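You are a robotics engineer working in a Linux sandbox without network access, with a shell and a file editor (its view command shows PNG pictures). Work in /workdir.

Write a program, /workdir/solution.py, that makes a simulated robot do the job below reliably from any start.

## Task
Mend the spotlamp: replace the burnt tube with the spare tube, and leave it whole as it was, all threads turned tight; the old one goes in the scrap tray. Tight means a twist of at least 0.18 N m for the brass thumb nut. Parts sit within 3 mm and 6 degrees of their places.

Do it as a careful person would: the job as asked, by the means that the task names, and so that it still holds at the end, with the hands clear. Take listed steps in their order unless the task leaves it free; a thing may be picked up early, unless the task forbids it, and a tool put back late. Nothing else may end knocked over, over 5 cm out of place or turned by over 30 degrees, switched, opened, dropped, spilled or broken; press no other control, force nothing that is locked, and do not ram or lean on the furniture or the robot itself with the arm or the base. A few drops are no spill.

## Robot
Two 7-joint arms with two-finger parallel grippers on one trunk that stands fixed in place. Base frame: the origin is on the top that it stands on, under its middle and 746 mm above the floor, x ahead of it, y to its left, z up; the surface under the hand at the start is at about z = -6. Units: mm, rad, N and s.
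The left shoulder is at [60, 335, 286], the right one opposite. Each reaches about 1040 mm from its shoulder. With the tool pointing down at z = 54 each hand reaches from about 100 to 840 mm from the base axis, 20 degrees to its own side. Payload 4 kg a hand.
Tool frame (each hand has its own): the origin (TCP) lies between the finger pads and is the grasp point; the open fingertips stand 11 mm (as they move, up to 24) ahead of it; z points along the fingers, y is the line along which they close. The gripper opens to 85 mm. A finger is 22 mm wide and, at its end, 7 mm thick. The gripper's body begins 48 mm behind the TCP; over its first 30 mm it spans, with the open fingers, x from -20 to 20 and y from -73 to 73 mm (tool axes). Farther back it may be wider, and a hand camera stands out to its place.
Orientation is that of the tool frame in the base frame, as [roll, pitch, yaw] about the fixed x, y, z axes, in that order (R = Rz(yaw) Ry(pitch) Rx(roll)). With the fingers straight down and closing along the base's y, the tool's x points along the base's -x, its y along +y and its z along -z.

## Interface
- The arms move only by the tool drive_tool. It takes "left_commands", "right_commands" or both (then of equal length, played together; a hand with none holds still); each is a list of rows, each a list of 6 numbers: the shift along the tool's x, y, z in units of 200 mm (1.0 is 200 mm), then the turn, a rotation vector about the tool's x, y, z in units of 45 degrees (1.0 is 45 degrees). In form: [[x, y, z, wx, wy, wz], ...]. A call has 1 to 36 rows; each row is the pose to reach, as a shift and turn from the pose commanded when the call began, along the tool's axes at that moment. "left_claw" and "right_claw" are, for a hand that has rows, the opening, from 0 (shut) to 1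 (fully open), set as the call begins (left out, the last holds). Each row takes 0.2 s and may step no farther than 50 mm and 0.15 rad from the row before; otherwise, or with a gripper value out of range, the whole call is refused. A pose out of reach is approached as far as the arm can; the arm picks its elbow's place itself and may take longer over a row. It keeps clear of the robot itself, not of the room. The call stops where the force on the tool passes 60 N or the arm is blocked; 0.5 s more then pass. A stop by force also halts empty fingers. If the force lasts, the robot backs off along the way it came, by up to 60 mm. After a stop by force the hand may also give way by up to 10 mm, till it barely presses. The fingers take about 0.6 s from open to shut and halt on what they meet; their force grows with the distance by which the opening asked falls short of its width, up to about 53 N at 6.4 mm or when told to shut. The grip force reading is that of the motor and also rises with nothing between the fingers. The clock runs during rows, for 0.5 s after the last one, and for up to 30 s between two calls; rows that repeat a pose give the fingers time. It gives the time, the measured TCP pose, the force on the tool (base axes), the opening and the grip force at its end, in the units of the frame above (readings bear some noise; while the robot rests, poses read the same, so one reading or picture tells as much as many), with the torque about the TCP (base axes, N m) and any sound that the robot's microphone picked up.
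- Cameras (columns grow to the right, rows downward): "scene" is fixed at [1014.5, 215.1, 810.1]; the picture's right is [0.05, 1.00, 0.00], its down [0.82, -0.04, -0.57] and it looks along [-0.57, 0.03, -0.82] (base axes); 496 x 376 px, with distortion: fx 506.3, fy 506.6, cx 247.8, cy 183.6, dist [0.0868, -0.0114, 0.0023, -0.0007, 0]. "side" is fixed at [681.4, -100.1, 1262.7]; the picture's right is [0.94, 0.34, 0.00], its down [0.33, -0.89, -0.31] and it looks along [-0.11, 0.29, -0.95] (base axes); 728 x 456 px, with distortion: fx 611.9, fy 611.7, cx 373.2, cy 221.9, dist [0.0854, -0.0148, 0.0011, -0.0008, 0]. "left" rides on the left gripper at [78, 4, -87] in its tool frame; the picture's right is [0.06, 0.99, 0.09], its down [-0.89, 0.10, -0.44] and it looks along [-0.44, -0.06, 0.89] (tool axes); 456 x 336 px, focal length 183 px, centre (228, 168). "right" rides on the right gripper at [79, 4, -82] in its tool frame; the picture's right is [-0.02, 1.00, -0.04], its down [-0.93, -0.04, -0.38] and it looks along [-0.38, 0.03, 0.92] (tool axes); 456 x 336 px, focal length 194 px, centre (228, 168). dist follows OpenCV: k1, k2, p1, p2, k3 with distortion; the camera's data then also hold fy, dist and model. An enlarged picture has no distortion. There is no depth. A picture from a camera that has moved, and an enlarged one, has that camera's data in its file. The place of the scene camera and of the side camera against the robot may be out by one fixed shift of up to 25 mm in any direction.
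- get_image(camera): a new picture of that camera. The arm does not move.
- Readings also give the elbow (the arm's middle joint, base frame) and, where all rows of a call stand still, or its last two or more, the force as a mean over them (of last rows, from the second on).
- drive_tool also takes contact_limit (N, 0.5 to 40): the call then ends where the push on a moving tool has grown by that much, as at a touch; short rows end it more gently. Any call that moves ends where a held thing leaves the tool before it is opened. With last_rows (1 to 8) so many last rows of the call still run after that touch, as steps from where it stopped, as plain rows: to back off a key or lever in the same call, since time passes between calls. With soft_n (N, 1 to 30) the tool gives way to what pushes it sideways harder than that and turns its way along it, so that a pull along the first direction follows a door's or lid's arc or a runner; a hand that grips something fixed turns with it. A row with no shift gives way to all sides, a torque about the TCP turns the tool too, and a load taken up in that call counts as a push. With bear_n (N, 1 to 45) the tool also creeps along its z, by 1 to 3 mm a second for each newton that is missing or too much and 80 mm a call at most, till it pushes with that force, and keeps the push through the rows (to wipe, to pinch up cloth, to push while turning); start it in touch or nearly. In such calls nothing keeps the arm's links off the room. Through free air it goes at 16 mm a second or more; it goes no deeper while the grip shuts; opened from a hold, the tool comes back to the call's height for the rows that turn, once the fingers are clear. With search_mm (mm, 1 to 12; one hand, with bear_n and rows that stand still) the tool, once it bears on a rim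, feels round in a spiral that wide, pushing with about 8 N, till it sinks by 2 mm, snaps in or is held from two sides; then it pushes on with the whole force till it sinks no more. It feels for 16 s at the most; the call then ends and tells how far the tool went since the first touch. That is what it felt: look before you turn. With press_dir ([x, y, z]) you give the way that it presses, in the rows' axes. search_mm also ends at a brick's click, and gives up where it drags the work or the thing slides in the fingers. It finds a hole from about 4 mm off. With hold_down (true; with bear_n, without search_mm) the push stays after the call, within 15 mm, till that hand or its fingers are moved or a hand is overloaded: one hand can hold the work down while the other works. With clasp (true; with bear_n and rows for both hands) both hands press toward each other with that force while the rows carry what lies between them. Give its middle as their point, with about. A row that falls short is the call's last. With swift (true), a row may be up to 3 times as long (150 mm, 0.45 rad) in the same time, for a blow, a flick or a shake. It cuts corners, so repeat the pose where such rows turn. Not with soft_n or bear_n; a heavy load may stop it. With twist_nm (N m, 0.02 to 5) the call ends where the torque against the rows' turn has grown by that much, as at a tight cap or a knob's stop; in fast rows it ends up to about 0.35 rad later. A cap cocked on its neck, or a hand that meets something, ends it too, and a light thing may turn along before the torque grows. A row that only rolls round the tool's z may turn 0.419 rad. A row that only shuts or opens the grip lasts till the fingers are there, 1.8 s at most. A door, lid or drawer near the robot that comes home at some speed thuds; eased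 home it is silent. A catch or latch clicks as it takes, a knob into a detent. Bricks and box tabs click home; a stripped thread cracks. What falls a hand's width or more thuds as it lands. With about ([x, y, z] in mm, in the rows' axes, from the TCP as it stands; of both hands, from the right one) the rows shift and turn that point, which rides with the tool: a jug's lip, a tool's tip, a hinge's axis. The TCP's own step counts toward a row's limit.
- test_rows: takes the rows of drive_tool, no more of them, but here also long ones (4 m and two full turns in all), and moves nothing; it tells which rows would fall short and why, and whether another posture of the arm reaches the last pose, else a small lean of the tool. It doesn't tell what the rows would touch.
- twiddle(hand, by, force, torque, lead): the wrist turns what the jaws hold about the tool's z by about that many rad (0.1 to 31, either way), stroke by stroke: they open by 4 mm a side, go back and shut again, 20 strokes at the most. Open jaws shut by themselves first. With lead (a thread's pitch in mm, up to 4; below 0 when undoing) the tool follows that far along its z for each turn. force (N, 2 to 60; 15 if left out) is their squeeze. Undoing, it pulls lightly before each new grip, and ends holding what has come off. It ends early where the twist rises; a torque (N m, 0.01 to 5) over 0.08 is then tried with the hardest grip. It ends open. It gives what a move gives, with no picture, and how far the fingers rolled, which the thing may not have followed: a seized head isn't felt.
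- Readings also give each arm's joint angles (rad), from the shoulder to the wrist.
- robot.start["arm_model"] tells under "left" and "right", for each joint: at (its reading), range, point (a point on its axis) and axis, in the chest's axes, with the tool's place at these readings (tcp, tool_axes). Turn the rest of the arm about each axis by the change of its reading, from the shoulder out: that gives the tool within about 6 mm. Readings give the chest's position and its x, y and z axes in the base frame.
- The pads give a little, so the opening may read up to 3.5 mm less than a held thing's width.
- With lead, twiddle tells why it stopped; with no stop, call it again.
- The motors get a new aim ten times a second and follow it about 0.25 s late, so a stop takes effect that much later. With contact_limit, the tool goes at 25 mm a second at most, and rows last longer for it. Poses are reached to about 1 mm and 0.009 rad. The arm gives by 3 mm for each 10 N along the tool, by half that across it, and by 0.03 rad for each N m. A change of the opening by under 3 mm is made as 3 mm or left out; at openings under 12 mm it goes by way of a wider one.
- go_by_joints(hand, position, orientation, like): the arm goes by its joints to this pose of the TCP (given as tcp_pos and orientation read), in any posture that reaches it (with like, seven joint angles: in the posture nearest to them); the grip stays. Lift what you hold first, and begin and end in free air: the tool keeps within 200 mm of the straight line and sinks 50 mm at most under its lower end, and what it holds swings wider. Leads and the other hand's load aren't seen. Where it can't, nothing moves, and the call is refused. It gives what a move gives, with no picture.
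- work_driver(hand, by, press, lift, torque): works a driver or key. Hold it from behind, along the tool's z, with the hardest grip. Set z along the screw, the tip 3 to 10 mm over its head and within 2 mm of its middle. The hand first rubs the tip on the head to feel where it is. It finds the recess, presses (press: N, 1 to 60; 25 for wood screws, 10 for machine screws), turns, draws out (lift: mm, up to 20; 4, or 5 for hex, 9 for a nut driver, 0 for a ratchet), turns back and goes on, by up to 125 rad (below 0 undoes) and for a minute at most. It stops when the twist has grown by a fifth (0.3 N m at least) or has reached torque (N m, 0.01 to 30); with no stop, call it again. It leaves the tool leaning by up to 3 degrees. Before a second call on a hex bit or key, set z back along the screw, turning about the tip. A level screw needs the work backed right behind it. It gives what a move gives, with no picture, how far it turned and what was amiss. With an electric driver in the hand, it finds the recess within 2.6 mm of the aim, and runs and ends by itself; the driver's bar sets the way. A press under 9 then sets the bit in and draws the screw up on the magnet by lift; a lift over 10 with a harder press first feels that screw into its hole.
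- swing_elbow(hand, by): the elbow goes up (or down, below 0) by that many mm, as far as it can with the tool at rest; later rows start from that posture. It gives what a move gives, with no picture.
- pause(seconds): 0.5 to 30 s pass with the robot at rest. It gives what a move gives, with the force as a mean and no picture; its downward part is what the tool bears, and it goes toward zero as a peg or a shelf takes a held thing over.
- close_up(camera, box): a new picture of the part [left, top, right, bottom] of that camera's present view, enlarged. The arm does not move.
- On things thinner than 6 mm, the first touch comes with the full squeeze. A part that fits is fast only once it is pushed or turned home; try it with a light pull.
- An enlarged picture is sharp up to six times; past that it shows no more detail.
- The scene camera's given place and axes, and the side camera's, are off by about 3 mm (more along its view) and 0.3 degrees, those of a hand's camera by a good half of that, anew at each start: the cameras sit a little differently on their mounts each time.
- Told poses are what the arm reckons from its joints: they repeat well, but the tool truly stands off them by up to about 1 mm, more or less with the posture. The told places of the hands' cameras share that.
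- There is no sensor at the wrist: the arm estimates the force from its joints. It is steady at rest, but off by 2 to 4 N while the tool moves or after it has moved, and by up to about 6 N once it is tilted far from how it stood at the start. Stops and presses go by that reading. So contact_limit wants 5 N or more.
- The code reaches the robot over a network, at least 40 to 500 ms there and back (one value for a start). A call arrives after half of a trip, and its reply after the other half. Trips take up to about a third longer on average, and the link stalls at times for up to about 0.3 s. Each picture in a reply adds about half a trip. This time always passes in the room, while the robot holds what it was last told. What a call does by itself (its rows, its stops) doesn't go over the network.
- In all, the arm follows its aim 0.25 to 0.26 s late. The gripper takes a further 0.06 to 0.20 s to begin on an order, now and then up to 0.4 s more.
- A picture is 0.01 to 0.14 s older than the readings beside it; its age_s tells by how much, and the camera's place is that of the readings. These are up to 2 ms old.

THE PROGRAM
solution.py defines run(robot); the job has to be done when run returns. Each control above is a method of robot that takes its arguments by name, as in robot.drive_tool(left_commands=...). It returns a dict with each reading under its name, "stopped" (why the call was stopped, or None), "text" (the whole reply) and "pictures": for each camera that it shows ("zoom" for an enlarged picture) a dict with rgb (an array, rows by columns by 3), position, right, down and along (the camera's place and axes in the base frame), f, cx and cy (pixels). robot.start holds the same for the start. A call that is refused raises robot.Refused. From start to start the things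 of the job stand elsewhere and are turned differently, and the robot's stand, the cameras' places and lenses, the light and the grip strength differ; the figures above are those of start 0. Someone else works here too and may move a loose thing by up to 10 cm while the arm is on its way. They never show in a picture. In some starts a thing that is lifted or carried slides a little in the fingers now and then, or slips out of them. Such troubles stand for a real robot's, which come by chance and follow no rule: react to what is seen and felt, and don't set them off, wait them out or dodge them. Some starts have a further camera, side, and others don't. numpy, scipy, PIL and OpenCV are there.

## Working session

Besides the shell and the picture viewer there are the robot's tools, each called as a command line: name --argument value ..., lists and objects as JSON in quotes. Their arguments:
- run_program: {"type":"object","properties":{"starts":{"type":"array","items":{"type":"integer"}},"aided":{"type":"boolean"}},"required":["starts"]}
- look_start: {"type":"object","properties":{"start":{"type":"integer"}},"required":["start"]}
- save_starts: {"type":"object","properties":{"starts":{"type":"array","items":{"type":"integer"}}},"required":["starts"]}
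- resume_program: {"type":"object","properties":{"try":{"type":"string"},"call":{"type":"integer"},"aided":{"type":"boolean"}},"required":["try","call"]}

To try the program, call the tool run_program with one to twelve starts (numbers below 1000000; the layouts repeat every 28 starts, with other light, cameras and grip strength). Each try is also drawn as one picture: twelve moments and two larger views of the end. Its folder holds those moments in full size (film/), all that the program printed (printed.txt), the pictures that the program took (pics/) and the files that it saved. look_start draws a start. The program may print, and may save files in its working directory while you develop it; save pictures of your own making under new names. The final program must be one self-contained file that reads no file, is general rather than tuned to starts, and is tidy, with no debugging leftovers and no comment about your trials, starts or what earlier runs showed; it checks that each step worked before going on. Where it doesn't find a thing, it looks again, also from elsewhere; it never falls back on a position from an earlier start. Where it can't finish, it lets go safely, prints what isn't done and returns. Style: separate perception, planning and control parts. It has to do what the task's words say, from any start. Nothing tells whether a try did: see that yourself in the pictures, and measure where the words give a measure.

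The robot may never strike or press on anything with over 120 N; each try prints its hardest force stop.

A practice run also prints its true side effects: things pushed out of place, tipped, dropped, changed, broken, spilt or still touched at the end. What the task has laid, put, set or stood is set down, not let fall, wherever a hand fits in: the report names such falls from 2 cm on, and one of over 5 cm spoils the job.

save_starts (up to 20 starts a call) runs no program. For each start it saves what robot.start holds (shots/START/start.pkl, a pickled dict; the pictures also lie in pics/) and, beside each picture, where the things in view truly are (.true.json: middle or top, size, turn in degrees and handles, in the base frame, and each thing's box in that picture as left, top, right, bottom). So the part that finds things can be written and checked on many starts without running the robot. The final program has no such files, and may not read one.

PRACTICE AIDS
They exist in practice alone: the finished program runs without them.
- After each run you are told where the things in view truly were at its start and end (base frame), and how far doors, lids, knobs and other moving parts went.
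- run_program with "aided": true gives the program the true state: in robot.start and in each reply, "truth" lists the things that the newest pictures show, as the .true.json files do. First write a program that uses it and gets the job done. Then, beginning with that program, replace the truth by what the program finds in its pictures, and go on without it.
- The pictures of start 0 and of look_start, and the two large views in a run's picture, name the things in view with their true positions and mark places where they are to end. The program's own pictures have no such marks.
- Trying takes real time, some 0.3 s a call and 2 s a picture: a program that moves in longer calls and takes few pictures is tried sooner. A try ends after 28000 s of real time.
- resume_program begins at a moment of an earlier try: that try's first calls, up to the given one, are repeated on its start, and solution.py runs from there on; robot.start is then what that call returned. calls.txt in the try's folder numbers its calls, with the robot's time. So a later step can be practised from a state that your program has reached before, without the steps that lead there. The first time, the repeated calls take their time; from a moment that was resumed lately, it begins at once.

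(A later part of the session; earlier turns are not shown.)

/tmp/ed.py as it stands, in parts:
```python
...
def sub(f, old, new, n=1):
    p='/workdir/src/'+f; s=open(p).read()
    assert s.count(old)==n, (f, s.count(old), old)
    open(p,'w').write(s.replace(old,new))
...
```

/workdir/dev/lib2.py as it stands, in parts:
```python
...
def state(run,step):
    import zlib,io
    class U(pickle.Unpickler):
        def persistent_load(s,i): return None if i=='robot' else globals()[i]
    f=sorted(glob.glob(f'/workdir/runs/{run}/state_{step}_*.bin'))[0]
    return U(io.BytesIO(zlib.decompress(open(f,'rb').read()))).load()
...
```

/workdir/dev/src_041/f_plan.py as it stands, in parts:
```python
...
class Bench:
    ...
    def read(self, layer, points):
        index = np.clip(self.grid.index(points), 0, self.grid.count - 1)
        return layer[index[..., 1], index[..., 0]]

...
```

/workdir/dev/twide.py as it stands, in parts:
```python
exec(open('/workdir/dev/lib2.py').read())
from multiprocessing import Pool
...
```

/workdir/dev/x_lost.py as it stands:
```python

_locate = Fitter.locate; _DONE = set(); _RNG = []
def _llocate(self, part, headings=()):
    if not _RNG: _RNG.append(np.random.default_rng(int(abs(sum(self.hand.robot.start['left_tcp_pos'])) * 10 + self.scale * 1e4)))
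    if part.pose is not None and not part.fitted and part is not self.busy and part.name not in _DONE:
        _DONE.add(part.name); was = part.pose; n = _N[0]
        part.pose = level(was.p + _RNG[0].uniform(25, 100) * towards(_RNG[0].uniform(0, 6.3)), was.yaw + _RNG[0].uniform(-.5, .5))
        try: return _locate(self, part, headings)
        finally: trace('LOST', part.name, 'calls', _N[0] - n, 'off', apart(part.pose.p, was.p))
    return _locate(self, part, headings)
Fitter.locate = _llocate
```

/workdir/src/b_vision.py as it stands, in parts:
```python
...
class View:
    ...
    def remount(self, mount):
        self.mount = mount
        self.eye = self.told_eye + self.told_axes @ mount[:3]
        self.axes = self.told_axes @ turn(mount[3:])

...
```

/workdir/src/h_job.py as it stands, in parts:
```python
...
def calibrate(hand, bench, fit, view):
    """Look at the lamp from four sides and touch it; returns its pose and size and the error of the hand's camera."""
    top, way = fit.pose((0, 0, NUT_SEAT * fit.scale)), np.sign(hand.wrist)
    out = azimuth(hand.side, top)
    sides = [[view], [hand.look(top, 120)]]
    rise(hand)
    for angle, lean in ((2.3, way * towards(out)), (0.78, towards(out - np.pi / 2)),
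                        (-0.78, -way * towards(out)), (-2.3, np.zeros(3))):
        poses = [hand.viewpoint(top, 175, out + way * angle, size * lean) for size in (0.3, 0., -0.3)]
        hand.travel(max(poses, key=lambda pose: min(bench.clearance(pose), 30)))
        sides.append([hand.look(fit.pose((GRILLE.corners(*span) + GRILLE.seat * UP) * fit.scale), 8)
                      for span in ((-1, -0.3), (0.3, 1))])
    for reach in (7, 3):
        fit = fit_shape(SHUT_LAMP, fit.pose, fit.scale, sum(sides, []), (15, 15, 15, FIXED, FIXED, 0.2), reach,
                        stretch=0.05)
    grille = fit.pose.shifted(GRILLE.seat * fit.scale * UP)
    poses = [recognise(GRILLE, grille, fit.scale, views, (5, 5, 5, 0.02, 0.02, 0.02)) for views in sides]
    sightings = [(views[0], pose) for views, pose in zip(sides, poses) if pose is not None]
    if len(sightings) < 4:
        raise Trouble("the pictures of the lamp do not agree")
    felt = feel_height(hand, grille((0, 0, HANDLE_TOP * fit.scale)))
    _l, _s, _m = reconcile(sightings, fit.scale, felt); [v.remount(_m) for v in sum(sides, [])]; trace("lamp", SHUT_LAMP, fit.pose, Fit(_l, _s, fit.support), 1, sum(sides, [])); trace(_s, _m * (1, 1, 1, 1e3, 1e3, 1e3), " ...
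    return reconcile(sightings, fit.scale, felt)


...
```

run_program --starts '[104,116,118,119,121,123,124,125]' --aided true

```text
start 104: the program ran to its end; ended at 1609 s after 808 calls; force stops 0; side effects: none; picture: runs/044_start104/film.png
truly, at the start (base frame, mm): lamp housing middle [515.0, -217.0, 33.0], turned -16.0 degrees; tube middle [506.0, -249.0, 32.0], turned -16.0 degrees; spare tube middle [744.0, -395.0, 3.0], turned -156.0 degrees; tube middle [524.0, -185.0, 32.0], turned -16.0 degrees; tube retainer middle [515.0, -217.0, 47.0], turned -16.0 degrees; filter screen middle [515.0, -217.0, 65.0], turned -16.0 degrees; safety grille middle [515.0, -217.0, 74.0], turned -16.0 degrees; brass thumb nut middle [428.0, -192.0, 72.0], turned -16.0 degrees; brass thumb nut middle [603.0, -242.0, 72.0], turned -16.0 degrees; burnt tube middle [515.0, -217.0, 32.0], turned -16.0 degrees; scrap top [770.0, -218.0, -5.0], turned 124.0 degrees; spotlamp leaflet middle [530.0, 0.0, 132.0], turned 3.0 degrees; ointment mill leaflet middle [481.0, 272.0, 132.0], turned -175.0 degrees
truly, at the end (base frame, mm): lamp housing middle [515.0, -217.0, 33.0], turned -16.0 degrees; tube middle [506.0, -249.0, 32.0], turned -16.0 degrees; spare tube middle [516.0, -217.0, 32.0], turned 164.0 degrees; tube middle [524.0, -185.0, 32.0], turned -16.0 degrees; tube retainer middle [515.0, -217.0, 47.0], turned -16.0 degrees; filter screen middle [515.0, -217.0, 65.0], turned -16.0 degrees; safety grille middle [353.0, -342.0, 5.0], turned -16.0 degrees; brass thumb nut middle [563.0, -386.0, -1.0], turned 46.0 degrees; brass thumb nut middle [498.0, -366.0, -1.0], turned 50.0 degrees; burnt tube middle [770.0, -217.0, 2.0],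 turned 34.0 degrees; scrap top [770.0, -218.0, -5.0], turned 124.0 degrees; gear guard middle [213.0, 467.0, 50.0], turned -175.0 degrees; gear guard middle [154.0, 435.0, 50.0], turned 18.0 degrees; outlet chute middle [293.0, 639.0, 26.0], turned -85.0 degrees; hopper middle [177.0, 631.0, 11.0], turned -175.0 degrees; mill frame middle [472.0, 572.0, 56.0], turned -179.0 degrees
Setback: the tube retainer lies 3 mm off its seat.
Setback: the safety grille does not go onto the studs.
Setback: the safety grille does not go onto the studs.
Setback: the safety grille does not go onto the studs.
Setback: the safety grille does not go onto the studs.
Setback: the safety grille does not go onto the studs.
Not done: put back the safety grille; screw the far thumb nut tight; screw the near thumb nut tight; leave the lamp where it stood.

start 116: the program ran to its end; ended at 1230 s after 629 calls; force stops 0; side effects: none; picture: runs/044_start116/film.png
truly, at the start (base frame, mm): lamp housing middle [594.0, 207.0, 36.0], turned 20.0 degrees; tube middle [605.0, 177.0, 35.0], turned 20.0 degrees; spare tube middle [548.0, 390.0, 3.0], turned 28.0 degrees; tube middle [583.0, 237.0, 35.0], turned 20.0 degrees; tube retainer middle [594.0, 207.0, 49.0], turned 20.0 degrees; filter screen middle [594.0, 207.0, 66.0], turned 20.0 degrees; safety grille middle [594.0, 207.0, 74.0], turned 20.0 degrees; brass thumb nut middle [513.0, 177.0, 72.0], turned 20.0 degrees; brass thumb nut middle [675.0, 236.0, 72.0], turned 20.0 degrees; burnt tube middle [594.0, 207.0, 35.0], turned 20.0 degrees; scrap top [715.0, 446.0, -1.0], turned 48.0 degrees; spotlamp leaflet middle [390.0, 488.0, 119.0], turned 37.0 degrees; scrap tray middle [715.0, 446.0, 9.0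], turned 48.0 degrees; ointment mill leaflet middle [165.0, 613.0, 119.0], turned -137.0 degrees
truly, at the end (base frame, mm): 
Setback: stopped in row 8 (left hand): the held thing left the tool; the commanded pose is now the measured one.
Setback: the far thumb nut is not to be found.
Setback: the far thumb nut is no longer where it was.
Setback: the far thumb nut has left the fingers.
Setback: the far thumb nut does not show in the fingers as it should.
Not done: screw the far thumb nut tight; screw the near thumb nut tight; leave the lamp where it stood.

start 118: the program ran to its end; ended at 736 s after 184 calls; force stops 0; side effects: none; picture: runs/044_start118/film.png
truly, at the start (base frame, mm): lamp housing middle [608.0, -8.0, 38.0], turned 50.0 degrees; tube middle [632.0, -29.0, 37.0], turned 50.0 degrees; spare tube middle [709.0, 248.0, 4.0], turned 49.0 degrees; tube middle [583.0, 13.0, 37.0], turned 50.0 degrees; tube retainer middle [608.0, -8.0, 52.0], turned 50.0 degrees; filter screen middle [608.0, -8.0, 69.0], turned 50.0 degrees; safety grille middle [608.0, -8.0, 77.0], turned 50.0 degrees; brass thumb nut middle [551.0, -75.0, 75.0], turned 50.0 degrees; brass thumb nut middle [665.0, 59.0, 77.0], turned 38.0 degrees; burnt tube middle [608.0, -8.0, 37.0], turned 50.0 degrees; scrap top [878.0, 231.0, 0.0], turned 36.0 degrees; spotlamp leaflet middle [551.0, 323.0, 124.0], turned 33.0 degrees; ointment mill leaflet middle [385.0, 502.0, 124.0], turned -149.0 degrees
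truly, at the end (base frame, mm): lamp housing middle [607.0, -8.0, 38.0], turned 50.0 degrees; tube middle [632.0, -29.0, 37.0], turned 50.0 degrees; spare tube middle [709.0, 248.0, 4.0], turned 49.0 degrees; tube middle [583.0, 12.0, 37.0], turned 50.0 degrees; tube retainer middle [607.0, -8.0, 52.0], turned 50.0 degrees; filter screen middle [607.0, -8.0, 69.0], turned 50.0 degrees; safety grille middle [382.0, -12.0, 11.0], turned 50.0 degrees; brass thumb nut middle [715.0, 149.0, 4.0], turned -14.0 degrees; brass thumb nut middle [468.0, -142.0, 4.0], turned 66.0 degrees; burnt tube middle [608.0, -8.0, 37.0], turned 50.0 degrees; scrap top [878.0, 231.0, 0.0], turned 36.0 degrees; spotlamp leaflet middle [551.0, 323.0, 124.0], turned 33.0 degrees
Setback: the filter screen is no longer where it was.
Setback: the filter screen is no longer where it was.
Setback: the filter screen is no longer where it was.
Setback: the filter screen is no longer where it was.
Setback: the filter screen is no longer where it was.
Not done: take off the filter screen; take off the tube retainer; put the burnt tube in the scrap tray; fit the spare tube; put back the tube retainer; put back the filter screen; put back the safety grille; screw the far thumb nut tight; screw the near thumb nut tight; leave the lamp where it stood.

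start 119: the program ran to its end; ended at 1279 s after 573 calls; force stops 0; side effects: none; picture: runs/044_start119/film.png
truly, at the start (base frame, mm): 
truly, at the end (base frame, mm): lamp housing middle [529.0, 46.0, 35.0], turned 55.0 degrees; tube middle [556.0, 26.0, 34.0], turned 55.0 degrees; spare tube middle [529.0, 46.0, 34.0], turned -125.0 degrees; tube middle [502.0, 65.0, 34.0], turned 55.0 degrees; tube retainer middle [529.0, 45.0, 50.0], turned 55.0 degrees; filter screen middle [244.0, -142.0, 4.0], turned 9.0 degrees; safety grille middle [245.0, 57.0, 7.0], turned 84.0 degrees; brass thumb nut middle [396.0, -95.0, 1.0], turned -70.0 degrees; brass thumb nut middle [357.0, 56.0, 1.0], turned -132.0 degrees; burnt tube middle [655.0, 280.0, 5.0], turned 36.0 degrees; scrap top [650.0, 276.0, -3.0], turned -54.0 degrees; scrap tray middle [650.0, 276.0, 7.0], turned -54.0 degrees; spotlamp leaflet middle [503.0, 404.0, 132.0], turned 34.0 degrees
Setback: the tube retainer lies 5 mm off its seat.
Setback: the tube retainer lies 4 mm off its seat.
Setback: the tube retainer lies 4 mm off its seat.
Setback: the tube retainer lies 5 mm off its seat.
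Setback: the tube retainer lies 4 mm off its seat.
Not done: put back the tube retainer; put back the filter screen; put back the safety grille; screw the far thumb nut tight; screw the near thumb nut tight; leave the lamp where it stood.

start 121: the program ran to its end; ended at 1188 s after 416 calls; force stops 0; side effects: none; picture: runs/044_start121/film.png
truly, at the start (base frame, mm): lamp housing middle [447.0, -182.0, 35.0], turned -38.0 degrees; tube middle [427.0, -208.0, 34.0], turned -38.0 degrees; spare tube middle [677.0, -263.0, 2.0], turned 53.0 degrees; tube middle [466.0, -157.0, 34.0], turned -38.0 degrees; tube retainer middle [447.0, -182.0, 49.0], turned -38.0 degrees; filter screen middle [447.0, -182.0, 66.0], turned -38.0 degrees; safety grille middle [447.0, -182.0, 74.0], turned -38.0 degrees; brass thumb nut middle [378.0, -129.0, 72.0], turned -38.0 degrees; brass thumb nut middle [516.0, -236.0, 72.0], turned -38.0 degrees; burnt tube middle [447.0, -182.0, 34.0], turned -38.0 degrees; scrap top [770.0, -123.0, -2.0], turned -100.0 degrees; spotlamp leaflet middle [628.0, 134.0, 138.0], turned 5.0 degrees; ointment mill leaflet middle [484.0, 351.0, 138.0], turned -173.0 degrees
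truly, at the end (base frame, mm): lamp housing middle [447.0, -182.0, 35.0], turned -38.0 degrees; tube middle [427.0, -208.0, 34.0], turned -38.0 degrees; spare tube middle [448.0, -183.0, 34.0], turned -38.0 degrees; tube middle [467.0, -157.0, 34.0], turned -38.0 degrees; tube retainer middle [447.0, -181.0, 49.0], turned -38.0 degrees; filter screen middle [447.0, -182.0, 66.0], turned -37.0 degrees; safety grille middle [227.0, -43.0, 8.0], turned -38.0 degrees; brass thumb nut middle [596.0, -115.0, 2.0], turned -111.0 degrees; brass thumb nut middle [381.0, -315.0, 2.0], turned -106.0 degrees; burnt tube middle [770.0, -128.0, 5.0], turned -10.0 degrees; scrap top [770.0, -124.0, -2.0], turned -100.0 degrees; gear guard middle [189.0, 517.0, 51.0], turned -175.0 degrees; gear guard middle [137.0, 487.0, 51.0], turned 10.0 degrees; ointment mill leaflet middle [484.0, 351.0, 138.0], turned -173.0 degrees
Setback: the safety grille is no longer where it was.
Setback: the safety grille is no longer where it was.
Setback: the safety grille is no longer where it was.
Setback: the safety grille is no longer where it was.
Setback: the safety grille is no longer where it was.
Not done: put back the safety grille; screw the far thumb nut tight; screw the near thumb nut tight; leave the lamp where it stood.

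start 123: the program ran to its end; ended at 1567 s after 777 calls; force stops 0; side effects: none; picture: runs/044_start123/film.png
truly, at the start (base frame, mm): lamp housing middle [532.0, 179.0, 40.0], turned 91.0 degrees; tube middle [565.0, 180.0, 39.0], turned 91.0 degrees; spare tube middle [801.0, 283.0, 19.0], turned -155.0 degrees; tube middle [498.0, 178.0, 39.0], turned 91.0 degrees; tube retainer middle [532.0, 179.0, 55.0], turned 91.0 degrees; filter screen middle [532.0, 179.0, 72.0], turned 91.0 degrees; safety grille middle [532.0, 179.0, 81.0], turned 91.0 degrees; brass thumb nut middle [534.0, 86.0, 79.0], turned 91.0 degrees; brass thumb nut middle [529.0, 271.0, 79.0], turned 91.0 degrees; burnt tube middle [532.0, 179.0, 39.0], turned 91.0 degrees; scrap top [707.0, 387.0, 1.0], turned 95.0 degrees; spotlamp leaflet middle [458.0, 519.0, 125.0], turned 37.0 degrees; ointment mill leaflet middle [207.0, 599.0, 125.0], turned -138.0 degrees; scrap tray middle [707.0, 387.0, 12.0], turned 95.0 degrees
truly, at the end (base frame, mm): lamp housing middle [532.0, 179.0, 40.0], turned 92.0 degrees; tube middle [566.0, 180.0, 39.0], turned 92.0 degrees; spare tube middle [532.0, 178.0, 39.0], turned 91.0 degrees; tube middle [498.0, 178.0, 39.0], turned 92.0 degrees; tube retainer middle [532.0, 179.0, 55.0], turned 91.0 degrees; filter screen middle [532.0, 180.0, 73.0], turned 91.0 degrees; safety grille middle [360.0, 176.0, 12.0], turned 91.0 degrees; brass thumb nut middle [678.0, 181.0, 5.0], turned 60.0 degrees; brass thumb nut middle [392.0, 20.0, 5.0], turned -144.0 degrees; burnt tube middle [711.0, 388.0, 9.0], turned -175.0 degrees; scrap top [707.0, 387.0, 1.0], turned 95.0 degrees; spotlamp leaflet middle [458.0, 519.0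, 125.0], turned 37.0 degrees; scrap tray middle [707.0, 387.0, 12.0], turned 95.0 degrees
Setback: the tube retainer lies 3 mm off its seat.
Setback: the tube retainer lies 3 mm off its seat.
Setback: the filter screen does not go onto the studs.
Setback: the filter screen lies 4 mm off its seat.
Setback: the filter screen does not go onto the studs.
Setback: the filter screen does not go onto the studs.
Setback: the filter screen lies 4 mm off its seat.
Not done: put back the filter screen; put back the safety grille; screw the far thumb nut tight; screw the near thumb nut tight; leave the lamp where it stood.

start 124: the program ran to its end; ended at 160 s after 105 calls; force stops 0; side effects: none; picture: runs/044_start124/film.png
truly, at the start (base frame, mm): lamp housing middle [604.0, -208.0, 40.0], turned 4.0 degrees; tube middle [606.0, -242.0, 39.0], turned 4.0 degrees; spare tube middle [761.0, -359.0, 5.0], turned 4.0 degrees; tube middle [602.0, -174.0, 39.0], turned 4.0 degrees; tube retainer middle [604.0, -208.0, 54.0], turned 4.0 degrees; filter screen middle [604.0, -208.0, 72.0], turned 4.0 degrees; safety grille middle [604.0, -208.0, 81.0], turned 4.0 degrees; brass thumb nut middle [512.0, -214.0, 80.0], turned -21.0 degrees; brass thumb nut middle [697.0, -202.0, 81.0], turned 170.0 degrees; burnt tube middle [604.0, -208.0, 39.0], turned 4.0 degrees; scrap top [801.0, -142.0, 1.0], turned 31.0 degrees; spotlamp leaflet middle [563.0, 46.0, 132.0], turned 14.0 degrees; ointment mill leaflet middle [479.0, 288.0, 132.0], turned -170.0 degrees
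truly, at the end (base frame, mm): 
Setback: the far thumb nut is no longer where it was.
Setback: the far thumb nut is no longer where it was.
Setback: the far thumb nut is no longer where it was.
Setback: the far thumb nut is no longer where it was.
Setback: the far thumb nut is no longer where it was.
Not done: take off the far thumb nut; take off the near thumb nut; take off the safety grille; take off the filter screen; take off the tube retainer; put the burnt tube in the scrap tray; fit the spare tube; put back the tube retainer; put back the filter screen; put back the safety grille; screw the far thumb nut tight; screw the near thumb nut tight; leave the lamp where it stood.

start 125: the program ran to its end; ended at 1105 s after 523 calls; force stops 0; side effects: none; picture: runs/044_start125/film.png
truly, at the start (base frame, mm): lamp housing middle [550.0, 413.0, 41.0], turned 49.0 degrees; tube middle [575.0, 391.0, 39.0], turned 49.0 degrees; spare tube middle [788.0, 355.0, 5.0], turned -140.0 degrees; tube middle [523.0, 435.0, 39.0], turned 49.0 degrees; tube retainer middle [550.0, 413.0, 55.0], turned 49.0 degrees; filter screen middle [550.0, 413.0, 73.0], turned 49.0 degrees; safety grille middle [550.0, 413.0, 82.0], turned 49.0 degrees; brass thumb nut middle [489.0, 342.0, 82.0], turned 22.0 degrees; brass thumb nut middle [610.0, 483.0, 82.0], turned -33.0 degrees; burnt tube middle [549.0, 413.0, 39.0], turned 49.0 degrees; scrap top [672.0, 555.0, 1.0], turned 45.0 degrees; spotlamp leaflet middle [363.0, 546.0, 141.0], turned 46.0 degrees; ointment mill leaflet middle [145.0, 658.0, 141.0], turned -132.0 degrees
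truly, at the end (base frame, mm): lamp housing middle [550.0, 413.0, 41.0], turned 49.0 degrees; tube middle [575.0, 391.0, 39.0], turned 49.0 degrees; spare tube middle [550.0, 413.0, 39.0], turned -131.0 degrees; tube middle [524.0, 435.0, 39.0], turned 49.0 degrees; tube retainer middle [550.0, 413.0, 55.0], turned 50.0 degrees; filter screen middle [314.0, 79.0, 9.0], turned 49.0 degrees; safety grille middle [445.0, 207.0, 12.0], turned -41.0 degrees; brass thumb nut middle [594.0, 240.0, 5.0], turned 109.0 degrees; brass thumb nut middle [643.0, 289.0, 5.0], turned -82.0 degrees; burnt tube middle [674.0, 553.0, 9.0], turned -44.0 degrees; scrap top [673.0, 555.0, 1.0], turned 45.0 degrees; spotlamp leaflet middle [361.0, 548.0, 141.0], turned 46.0 degrees; scrap tray middle [673.0, 555.0, 12.0], turned 45.0 degrees; tube rest middle [773.0, 429.0, 8.0], turned 34.0 degrees
Setback: the near thumb nut is no longer where it was.
Setback: the tube retainer lies 3 mm off its seat.
Setback: the tube retainer lies 3 mm off its seat.
Setback: the tube retainer lies 3 mm off its seat.
Setback: the tube retainer lies 3 mm off its seat.
Setback: the tube retainer lies 3 mm off its seat.
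Not done: put back the tube retainer; put back the filter screen; put back the safety grille; screw the far thumb nut tight; screw the near thumb nut tight; leave the lamp where it stood.
```

```bash
cd /workdir; for d in runs/043_*; do echo $d; grep -h -A1 "lamp SHUT" $d/log.txt | cut -c1-170; grep -h "LOST" $d/log.txt | sed 's/  \* LOST //;s/ calls//' | tr '\n' ';'; echo; grep -h "SETBACK\|GAP\|Trace" $d/log.txt | cut -c1-120; done
```

```text
runs/043_*
grep: runs/043_*/log.txt: No such file or directory
grep: runs/043_*/log.txt: No such file or directory
grep: runs/043_*/log.txt: No such file or directory
```

```bash
cd /workdir && for d in runs/044_*; do echo $d; grep -h -A1 "lamp SHUT" $d/log.txt | sed 's/tilt 0.0 d .0. 0. 0.. //' | cut -c1-170 | tr '\n' ' '; echo; grep -h "LOST" $d/log.txt | sed 's/  \* LOST //;s/ calls//' | tr '\n' ';'; echo; done; grep -B6 "lamp SHUT" runs/044_start124/log.txt | cut -c1-190
```

```text
runs/044_start104
  * #6 lamp SHUT_LAMP [ 515.09 -216.8    -9.43] yaw -16.0 tilt 0.0 d [ 1.34  1.43 -0.4 ] sup 0.52 col 1.00 ('TRUE', [515.0, -217.0, 33.0], -16.0, 0, -9.0)   * 1.047 [-0.54  1.09 -1.39 -2.85 -3.31 -0.91] felt 88.100 seen 87.731 5 
safety grille 11 off 0.850;scrap tray 9 off 0.521;spare tube 11 off 1.424;tube retainer 11 off 0.883;filter screen 12 off 0.406;
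runs/044_start116
  * #6 lamp SHUT_LAMP [593.65 206.22  -4.42] yaw -160.0 tilt 0.0 d [ 0.33 -0.3   8.79] sup 0.64 col 1.00 ('TRUE', [594.0, 207.0, 36.0], 20.0, 0, -5.0)   * 0.994 [-0.85  1.3   2.53 -0.32 -1.38  0.16] felt 88.100 seen 82.231 6 
safety grille 11 off 1.149;scrap tray 14 off 0.401;spare tube 11 off 0.092;tube retainer 12 off 0.549;filter screen 11 off 0.423;far thumb nut 9 off 0.263;
runs/044_start118
  * #6 lamp SHUT_LAMP [607.61  -7.93  -2.46] yaw -130.4 tilt 0.0 d [0.08 0.24 7.95] sup 0.56 col 1.00 ('TRUE', [608.0, -8.0, 38.0], 50.0, 0, -3.0)   * 1.010 [-0.35  0.76  2.95 -2.2  -1.56 -0.83] felt 91.500 seen 87.480 6 

runs/044_start119
  * #6 lamp SHUT_LAMP [530.92  46.52  -5.92] yaw 54.7 tilt 0.0 d [-0.79  0.63 -2.78] sup 0.68 col 1.00 ('TRUE', [529.0, 46.0, 35.0], 54.0, 0, -7.0)   * 1.050 [-0.37  2.07 -1.64  4.75 -1.23  0.16] felt 91.900 seen 93.240 6 
safety grille 11 off 0.698;scrap tray 9 off 5.463;spare tube 11 off 0.785;tube retainer 11 off 2.315;
runs/044_start121
  * #6 lamp SHUT_LAMP [ 446.89 -182.53   -5.17] yaw -37.8 tilt 0.0 d [ 1.12  1.08 -0.61] sup 0.62 col 1.00 ('TRUE', [447.0, -182.0, 35.0], -38.0, 0, -6.0)   * 1.003 [-1.32  0.93  0.07  2.23 -1.39  0.26] felt 88.300 seen 88.557 6 
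safety grille 11 off 2.621;scrap tray 9 off 0.173;spare tube 11 off 3.918;tube retainer 11 off 0.394;filter screen 11 off 0.083;
runs/044_start123
  * #6 lamp SHUT_LAMP [531.49 177.9   -2.79] yaw -88.5 tilt 0.0 d [-0.65 -0.08 -0.49] sup 0.55 col 1.00 ('TRUE', [532.0, 179.0, 40.0], 91.0, 0, -3.0)   * 1.060 [-0.11  0.27 -3.67  2.45 -3.07 -0.43] felt 95.800 seen 95.104 6 
safety grille 11 off 0.408;scrap tray 9 off 1.048;spare tube 11 off 0.767;tube retainer 11 off 0.627;filter screen 11 off 0.851;
runs/044_start124
  * #6 lamp SHUT_LAMP [ 603.99 -207.63   -2.91] yaw 4.0 tilt 0.0 d [-0.53 -0.02 -6.11] sup 0.61 col 1.00 ('TRUE', [604.0, -208.0, 40.0], 4.0, 0, -3.0)   * 1.064 [ 0.2  -1.39 -4.39 -0.3   0.33  0.14] felt 96.200 seen 99.472 6 

runs/044_start125
  * #6 lamp SHUT_LAMP [549.28 413.06  -2.29] yaw 49.3 tilt 0.0 d [ 0.46 -0.21  2.39] sup 0.70 col 1.00 ('TRUE', [550.0, 413.0, 41.0], 49.0, 0, -3.0)   * 1.068 [ 0.13  0.55 -2.94 -1.72 -0.22  0.08] felt 97.200 seen 94.708 6 
safety grille 11 off 0.700;scrap tray 9 off 0.211;spare tube 11 off 1.175;tube retainer 11 off 0.379;
  * #4 recognise GRILLE [ 602.4  -206.51   67.67] yaw 4.0 tilt 0.2 d [-2.03  1.22 -3.26] sup 0.95 col 0.92 ('TRUE', [604.0, -208.0, 81.0], 4.0, 0, 66.0)
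  * #5 recognise GRILLE [ 604.91 -206.28   68.33] yaw 4.0 tilt 0.2 d [ 0.49  1.26 -2.61] sup 0.95 col 0.94 ('TRUE', [604.0, -208.0, 81.0], 4.0, 0, 66.0)
39 drive r 6 {'right_': 0.0} t 62.6 [604.0, -207.2, 138.4] h-118.6 [ 0.1 -0.1] F [1.2, 0.4, 0.4] Tz -0.05 w 0.0 g 29.1 j -1.747 j1 0.9 e543  
40 drive r 14 {'contac': 6.5} t 66.2 [604.1, -206.9, 120.2] h-118.7 [ 0.1 -0.1] F [0.5, -0.3, -0.4] Tz 0.0 w 0.0 g 26.9 j -1.738 j1 0.9 e535 STOP stopped in row 14 (right hand): touch 
41 drive r 5 {'contac': 6.5} t 67.9 [604.0, -207.2, 120.2] h-118.7 [ 0.1 -0.1] F [0.7, -0.1, -0.6] Tz -0.01 w 0.0 g 29.3 j -1.738 j1 0.9 e535 STOP stopped in row 4 (right hand): touch 
42 drive r 3  t 69.3 [604.3, -208.0, 149.9] h-118.7 [ 0.1 -0.1] F [2.5, 0.9, -0.2] Tz -0.09 w 0.0 g 28.8 j -1.761 j1 0.9 e548  
  * #6 lamp SHUT_LAMP [ 603.99 -207.63   -2.91] yaw 4.0 tilt 0.0 d [-0.53 -0.02 -6.11] sup 0.61 col 1.00 ('TRUE', [604.0, -208.0, 40.0], 4.0, 0, -3.0)
```

```bash
cd /workdir && python3 - <<'E'
exec(open('/workdir/dev/lib2.py').read())
print(state('044_start124',1)['fitter'].hand.mount*(1,1,1,1e3,1e3,1e3))
exec(open('/workdir/dev/ed.py').read())
sub('h_job.py','len(sightings))  # DEV','len(sightings)); [v.remount(hand.mount) for v in sum(sides, [])]  # DEV')
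E
python3 dev/build.py dev dev/x_lost.py; awk '/== step 11/{f=1} f' runs/044_start116/log.txt | grep -v "^[0-9]* drive.*left_c': 1.0" | cut -c1-175 | sed 's/ j -*[0-9.]* j1.* e[0-9]*//;s/yaw [-0-9.]* tilt 0.0//' | tail -62
```

```text
  * #107 recognise NUT [467.52 121.88  -4.69]  d [-0.82 -0.76 -0.26] sup 0.65 col 0.63 ('TRUE', [471.0, 122.0, 7.0], 91.0, 90, -10.0)
  * rated []
  * rated [(np.float64(0.47), array([464., 118.,  -4.]))]
  * rated [(np.float64(1.01), array([469.,  27.,  -4.])), (np.float64(0.76), array([467., 124.,  -4.]))]
  * #108 recognise NUT [465.24 124.75  -4.36]  d [-1.5   1.02  0.07] sup 0.72 col 0.47 ('TRUE', [471.0, 122.0, 7.0], 91.0, 90, -10.0)
573 drive l 12 {'left_c': 0.43} t 1132.0 [464.9, 124.5, 54.3] h6.1 [ 0.1 -0.3] F [1.4, -0.6, 0.7] Tz -0.05 w 36.7 g 0.0  
  * #109 recognise NUT [466.8  122.01  -3.98]  d [ 1.27 -2.89  0.37] sup 0.70 col 0.95 ('TRUE', [471.0, 122.0, 7.0], 91.0, 90, -10.0)
  * SETBACK the far thumb nut is no longer where it was
575 drive l 3 {'left_c': 0.53} t 1133.8 [464.9, 124.5, 54.3] h6.1 [ 0.1 -0.3] F [1.4, -0.6, 0.7] Tz -0.04 w 44.8 g 0.2  
576 drive l 6  t 1135.7 [465.1, 125.0, 84.3] h6.1 [ 0.1 -0.3] F [2.1, 0.5, 0.1] Tz -0.1 w 44.8 g 0.1  
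== step 11 do_up_nut ['far thumb nut'] call 576
  * #110 recognise GRILLE [590.44 206.67  59.07] yaw 20.2 tilt 0.1 d [-0.99  0.12 -1.59] sup 0.93 col 0.89 ('TRUE', [593.0, 207.0, 74.0], 20.0, 0, 60.0)
  * #111 studs STUDS [591.45 207.07  -4.48]  d [ 1.09  0.02 -0.05] sup 0.88 col 0.48 ('TRUE', [594.0, 207.0, 36.0], 20.0, 0, -5.0)
  * #112 recognise NUT [465.23 124.93  -4.43]  d [-0.01  0.18 -0.01] sup 0.74 col 0.47 ('TRUE', [471.0, 122.0, 7.0], 91.0, 90, -10.0)
584 drive l 11 {'left_c': 0.43} t 1145.1 [465.1, 125.1, 54.2] h-0.0 [-0.1 -0.1] F [1.6, -0.2, 0.7] Tz -0.06 w 36.7 g 0.0  
  * #113 recognise NUT [465.91 123.39  -4.26]  d [ 0.68 -1.54  0.17] sup 0.69 col 0.89 ('TRUE', [471.0, 122.0, 7.0], 91.0, 90, -10.0)
586 drive l 9 {'contac': 6.5} t 1147.9 [465.1, 124.4, 21.7] h0.0 [-0.1 -0. ] F [1.2, 0.9, 0.0] Tz -0.15 w 36.7 g 0.0  
  * short -0.305 [-0.13 -0.53]
587 drive l 2  t 1148.9 [465.7, 125.5, 22.1] h-0.0 [-0.1 -0.1] F [0.9, 0.5, -0.2] Tz -0.12 w 36.7 g 0.1  
588 drive l 2  t 1149.9 [465.3, 124.3, 22.1] h-0.0 [-0.1 -0.1] F [0.9, 0.8, -0.1] Tz 0.03 w 36.7 g 0.0  
589 drive l 3 {'left_c': 0.0} t 1151.5 [465.3, 124.3, 22.1] h0.0 [-0.1 -0. ] F [0.9, 0.6, 0.1] Tz 0.01 w 24.0 g 78.2  
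590 drive l 5 {'contac': 10} t 1153.1 [465.8, 125.5, 44.2] h-0.0 [-0.1 -0.1] F [2.5, -0.8, -0.2] Tz -0.05 w 24.0 g 78.2  
591 drive l 13  t 1156.3 [598.5, 248.6, 142.5] h-9.0 [ 0.1 -0. ] F [2.1, -2.4, -1.4] Tz -0.18 w 24.0 g 78.9  
  * #114 studs STUDS [591.35 207.27  -4.47]  d [-0.03  0.22  0.  ] sup 0.92 col 0.63 ('TRUE', [594.0, 207.0, 36.0], 20.0, 0, -5.0)
593 drive l 5  t 1158.2 [672.5, 236.2, 128.8] h-0.5 [-0.1  0.1] F [2.2, 0.7, -0.8] Tz -0.21 w 24.0 g 78.7  
  * #115 recognise NUT [671.72 236.94 102.31] yaw -0.5 tilt 0.1 d [-0.66  0.11  0.05] sup 0.81 col 0.95 ('TRUE', [678.0, 236.0, 114.0], 90.0, 90, 97.0)
  * held [-0.66 -0.11 -0.05] [-0.01  0.01 -0.  ]
595 drive l 7  t 1162.9 [673.2, 235.6, 104.6] h0.1 [-0.1  0.1] F [1.9, -0.5, -0.8] Tz -0.04 w 24.0 g 78.2  
596 drive l 2  t 1163.9 [673.2, 235.6, 104.8] h0.1 [-0.1  0.1] F [1.9, -0.6, -0.9] Tz -0.01 w 24.0 g 79.1  
597 drive l 2  t 1164.9 [673.2, 236.8, 106.1] h0.1 [-0.1  0.1] F [1.8, -0.8, -0.4] Tz -0.03 w 24.0 g 79.0  
598 drive l 2  t 1165.9 [673.1, 235.7, 104.7] h0.0 [-0.1  0.1] F [1.2, -0.7, -0.1] Tz -0.08 w 24.0 g 78.9  
599 drive l 13 {'contac': 6.5} t 1167.8 [672.5, 236.0, 102.8] h0.1 [-0.1 -0.3] F [1.0, -0.5, 1.5] Tz -0.17 w 24.0 g 78.7 STOP stopped in row 7 (left hand
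600 drive l 12 {'contac': 6.5} t 1169.6 [672.7, 236.0, 102.8] h0.1 [-0.1 -0.4] F [0.8, -0.1, 1.6] Tz -0.01 w 24.0 g 78.7 STOP stopped in row 6 (left hand
  * short 6.193 [-0.38 -0.1 ]
601 drive l 2 {'bear_n': 8, 'search': 3} t 1185.1 [664.0, 230.9, 97.3] h-0.0 [-0.3 -0.6] F [0.5, -0.2, -0.1] Tz 0.03 w 24.0 g 78.8 STOP stopped in row 2 
602 drive l 3 {'left_c': 0.4} t 1186.5 [664.1, 231.2, 97.1] h-0.0 [-0.3 -0.5] F [1.2, 0.0, -0.6] Tz -0.03 w 34.3 g 0.1  
603 drive l 3  t 1187.7 [663.3, 231.2, 97.0] h0.0 [-0.2 -0. ] F [1.5, -0.6, 0.2] Tz -0.06 w 34.3 g 0.0  
604 twidd l 0 {'by': 16.0, 'force': 50.0, 'torque': 0.06, 'lead': 1.0} t 1190.1 [663.6, 231.2, 99.9] h0.0 [-0.2 -0. ] F [2.5, -0.6, 0.5] Tz -0.07 w 0.0 g 57.4 j -0.26 j1 -0.1 
  * SETBACK the far thumb nut has left the fingers
605 drive l 3 {'left_c': 0.09} t 1191.5 [663.6, 231.0, 100.2] h-0.0 [-0.2 -0.1] F [2.2, 0.6, 1.0] Tz -0.04 w 8.1 g 0.4  
606 drive l 6  t 1193.3 [663.9, 231.3, 130.2] h-0.0 [-0.2 -0.1] F [2.4, -0.9, -0.3] Tz -0.03 w 8.1 g 0.0  
  * #116 recognise NUT [653.71 227.93  71.22] yaw -0.0 tilt 0.6 d [-9.82 -3.61  0.51] sup 0.62 col 0.37 ('TRUE', [646.0, 226.0, 72.0], 131.0, 178, 64.0)
  * rated [(np.float64(0.89), array([621., 228.,  -4.]))]
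  * rated [(np.float64(0.82), array([644., 227.,  65.]))]
  * #117 recognise NUT [643.62 227.09  64.51]  d [-0.36 -0.2  -0.39] sup 0.84 col 0.89 ('TRUE', [646.0, 226.0, 72.0], 131.0, 178, 64.0)
616 drive l 5 {'left_c': 0.43} t 1201.6 [643.9, 227.3, 123.4] h-7.7 [ 0.2 -0.2] F [1.8, -0.4, 0.8] Tz -0.16 w 36.5 g 0.1  
  * #118 recognise NUT [643.43 226.93  64.52]  d [-0.17 -0.19  0.01] sup 0.81 col 0.79 ('TRUE', [646.0, 226.0, 72.0], 131.0, 178, 64.0)
618 drive l 9 {'contac': 6.5} t 1204.2 [643.5, 226.7, 90.5] h-7.7 [ 0.2 -0.2] F [2.1, -1.0, 0.8] Tz 0.05 w 36.5 g 0.1  
  * short -0.447 [-0.12 -0.39]
619 drive l 3 {'left_c': 0.0} t 1205.8 [643.6, 226.7, 91.0] h-7.7 [ 0.2 -0.2] F [2.2, -0.7, 1.5] Tz 0.05 w 23.5 g 78.7  
620 drive l 4 {'contac': 10} t 1207.2 [644.1, 226.3, 108.5] h-7.7 [ 0.2 -0.2] F [2.9, 0.0, -0.5] Tz 0.02 w 23.5 g 78.0  
621 drive l 17  t 1211.2 [437.5, 82.1, 68.8] h-30.2 [-0.2 -0.2] F [1.2, -0.4, -0.4] Tz -0.19 w 23.5 g 79.0  
  * #119 recognise NUT [438.17  82.51  42.38] yaw -29.8 tilt 0.3 d [0.38 0.44 0.08] sup 0.62 col 0.68 ('TRUE', [440.0, 81.0, 50.0], 109.0, 178, 42.0)
  * SETBACK the far thumb nut does not show in the fingers as it should
623 drive l 3  t 1215.3 [437.6, 81.5, 67.5] h-30.3 [ 0.3 -0.2] F [1.8, 0.6, -0.4] Tz -0.16 w 23.5 g 79.1  
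  * #120 recognise NUT [438.27  81.88  41.49] yaw -29.9 tilt 0.3 d [0.5  0.2  0.48] sup 0.64 col 0.68 ('TRUE', [439.0, 81.0, 49.0], 109.0, 178, 41.0)
625 drive l 24 {'contac': 10} t 1222.6 [437.2, 81.6, 21.8] h-30.3 [ 0.3 -0.2] F [2.7, -0.4, 0.8] Tz 0.03 w 23.2 g 78.8 STOP stopped in row 18 (left hand):
626 drive l 3 {'left_c': 0.41} t 1224.1 [437.2, 81.5, 21.7] h-30.3 [ 0.3 -0.2] F [3.2, -0.8, 0.2] Tz 0.03 w 34.8 g 0.0  
627 drive l 5  t 1225.7 [438.0, 81.4, 51.8] h-30.3 [ 0.3 -0.2] F [2.7, -0.8, 0.6] Tz -0.13 w 34.8 g 0.1  
628 drive l 3 {'left_c': 0.48} t 1227.1 [437.9, 81.4, 51.7] h-30.3 [ 0.3 -0.2] F [2.7, -0.8, 0.7] Tz -0.13 w 40.8 g 0.1  
629 drive l 10  t 1229.7 [437.6, 81.2, 370.5] h-30.3 [ 0.3 -0.2] F [1.2, -1.0, 0.4] Tz 0.05 w 40.8 g 0.0  
real 1465 s cpu 74Traceback (most recent call last):
  File "<stdin>", line 2, in <module>
  File "<string>", line 37, in state
AttributeError: Can't get attribute 'Refused' on <module '__main__' from '<stdin>'>
```

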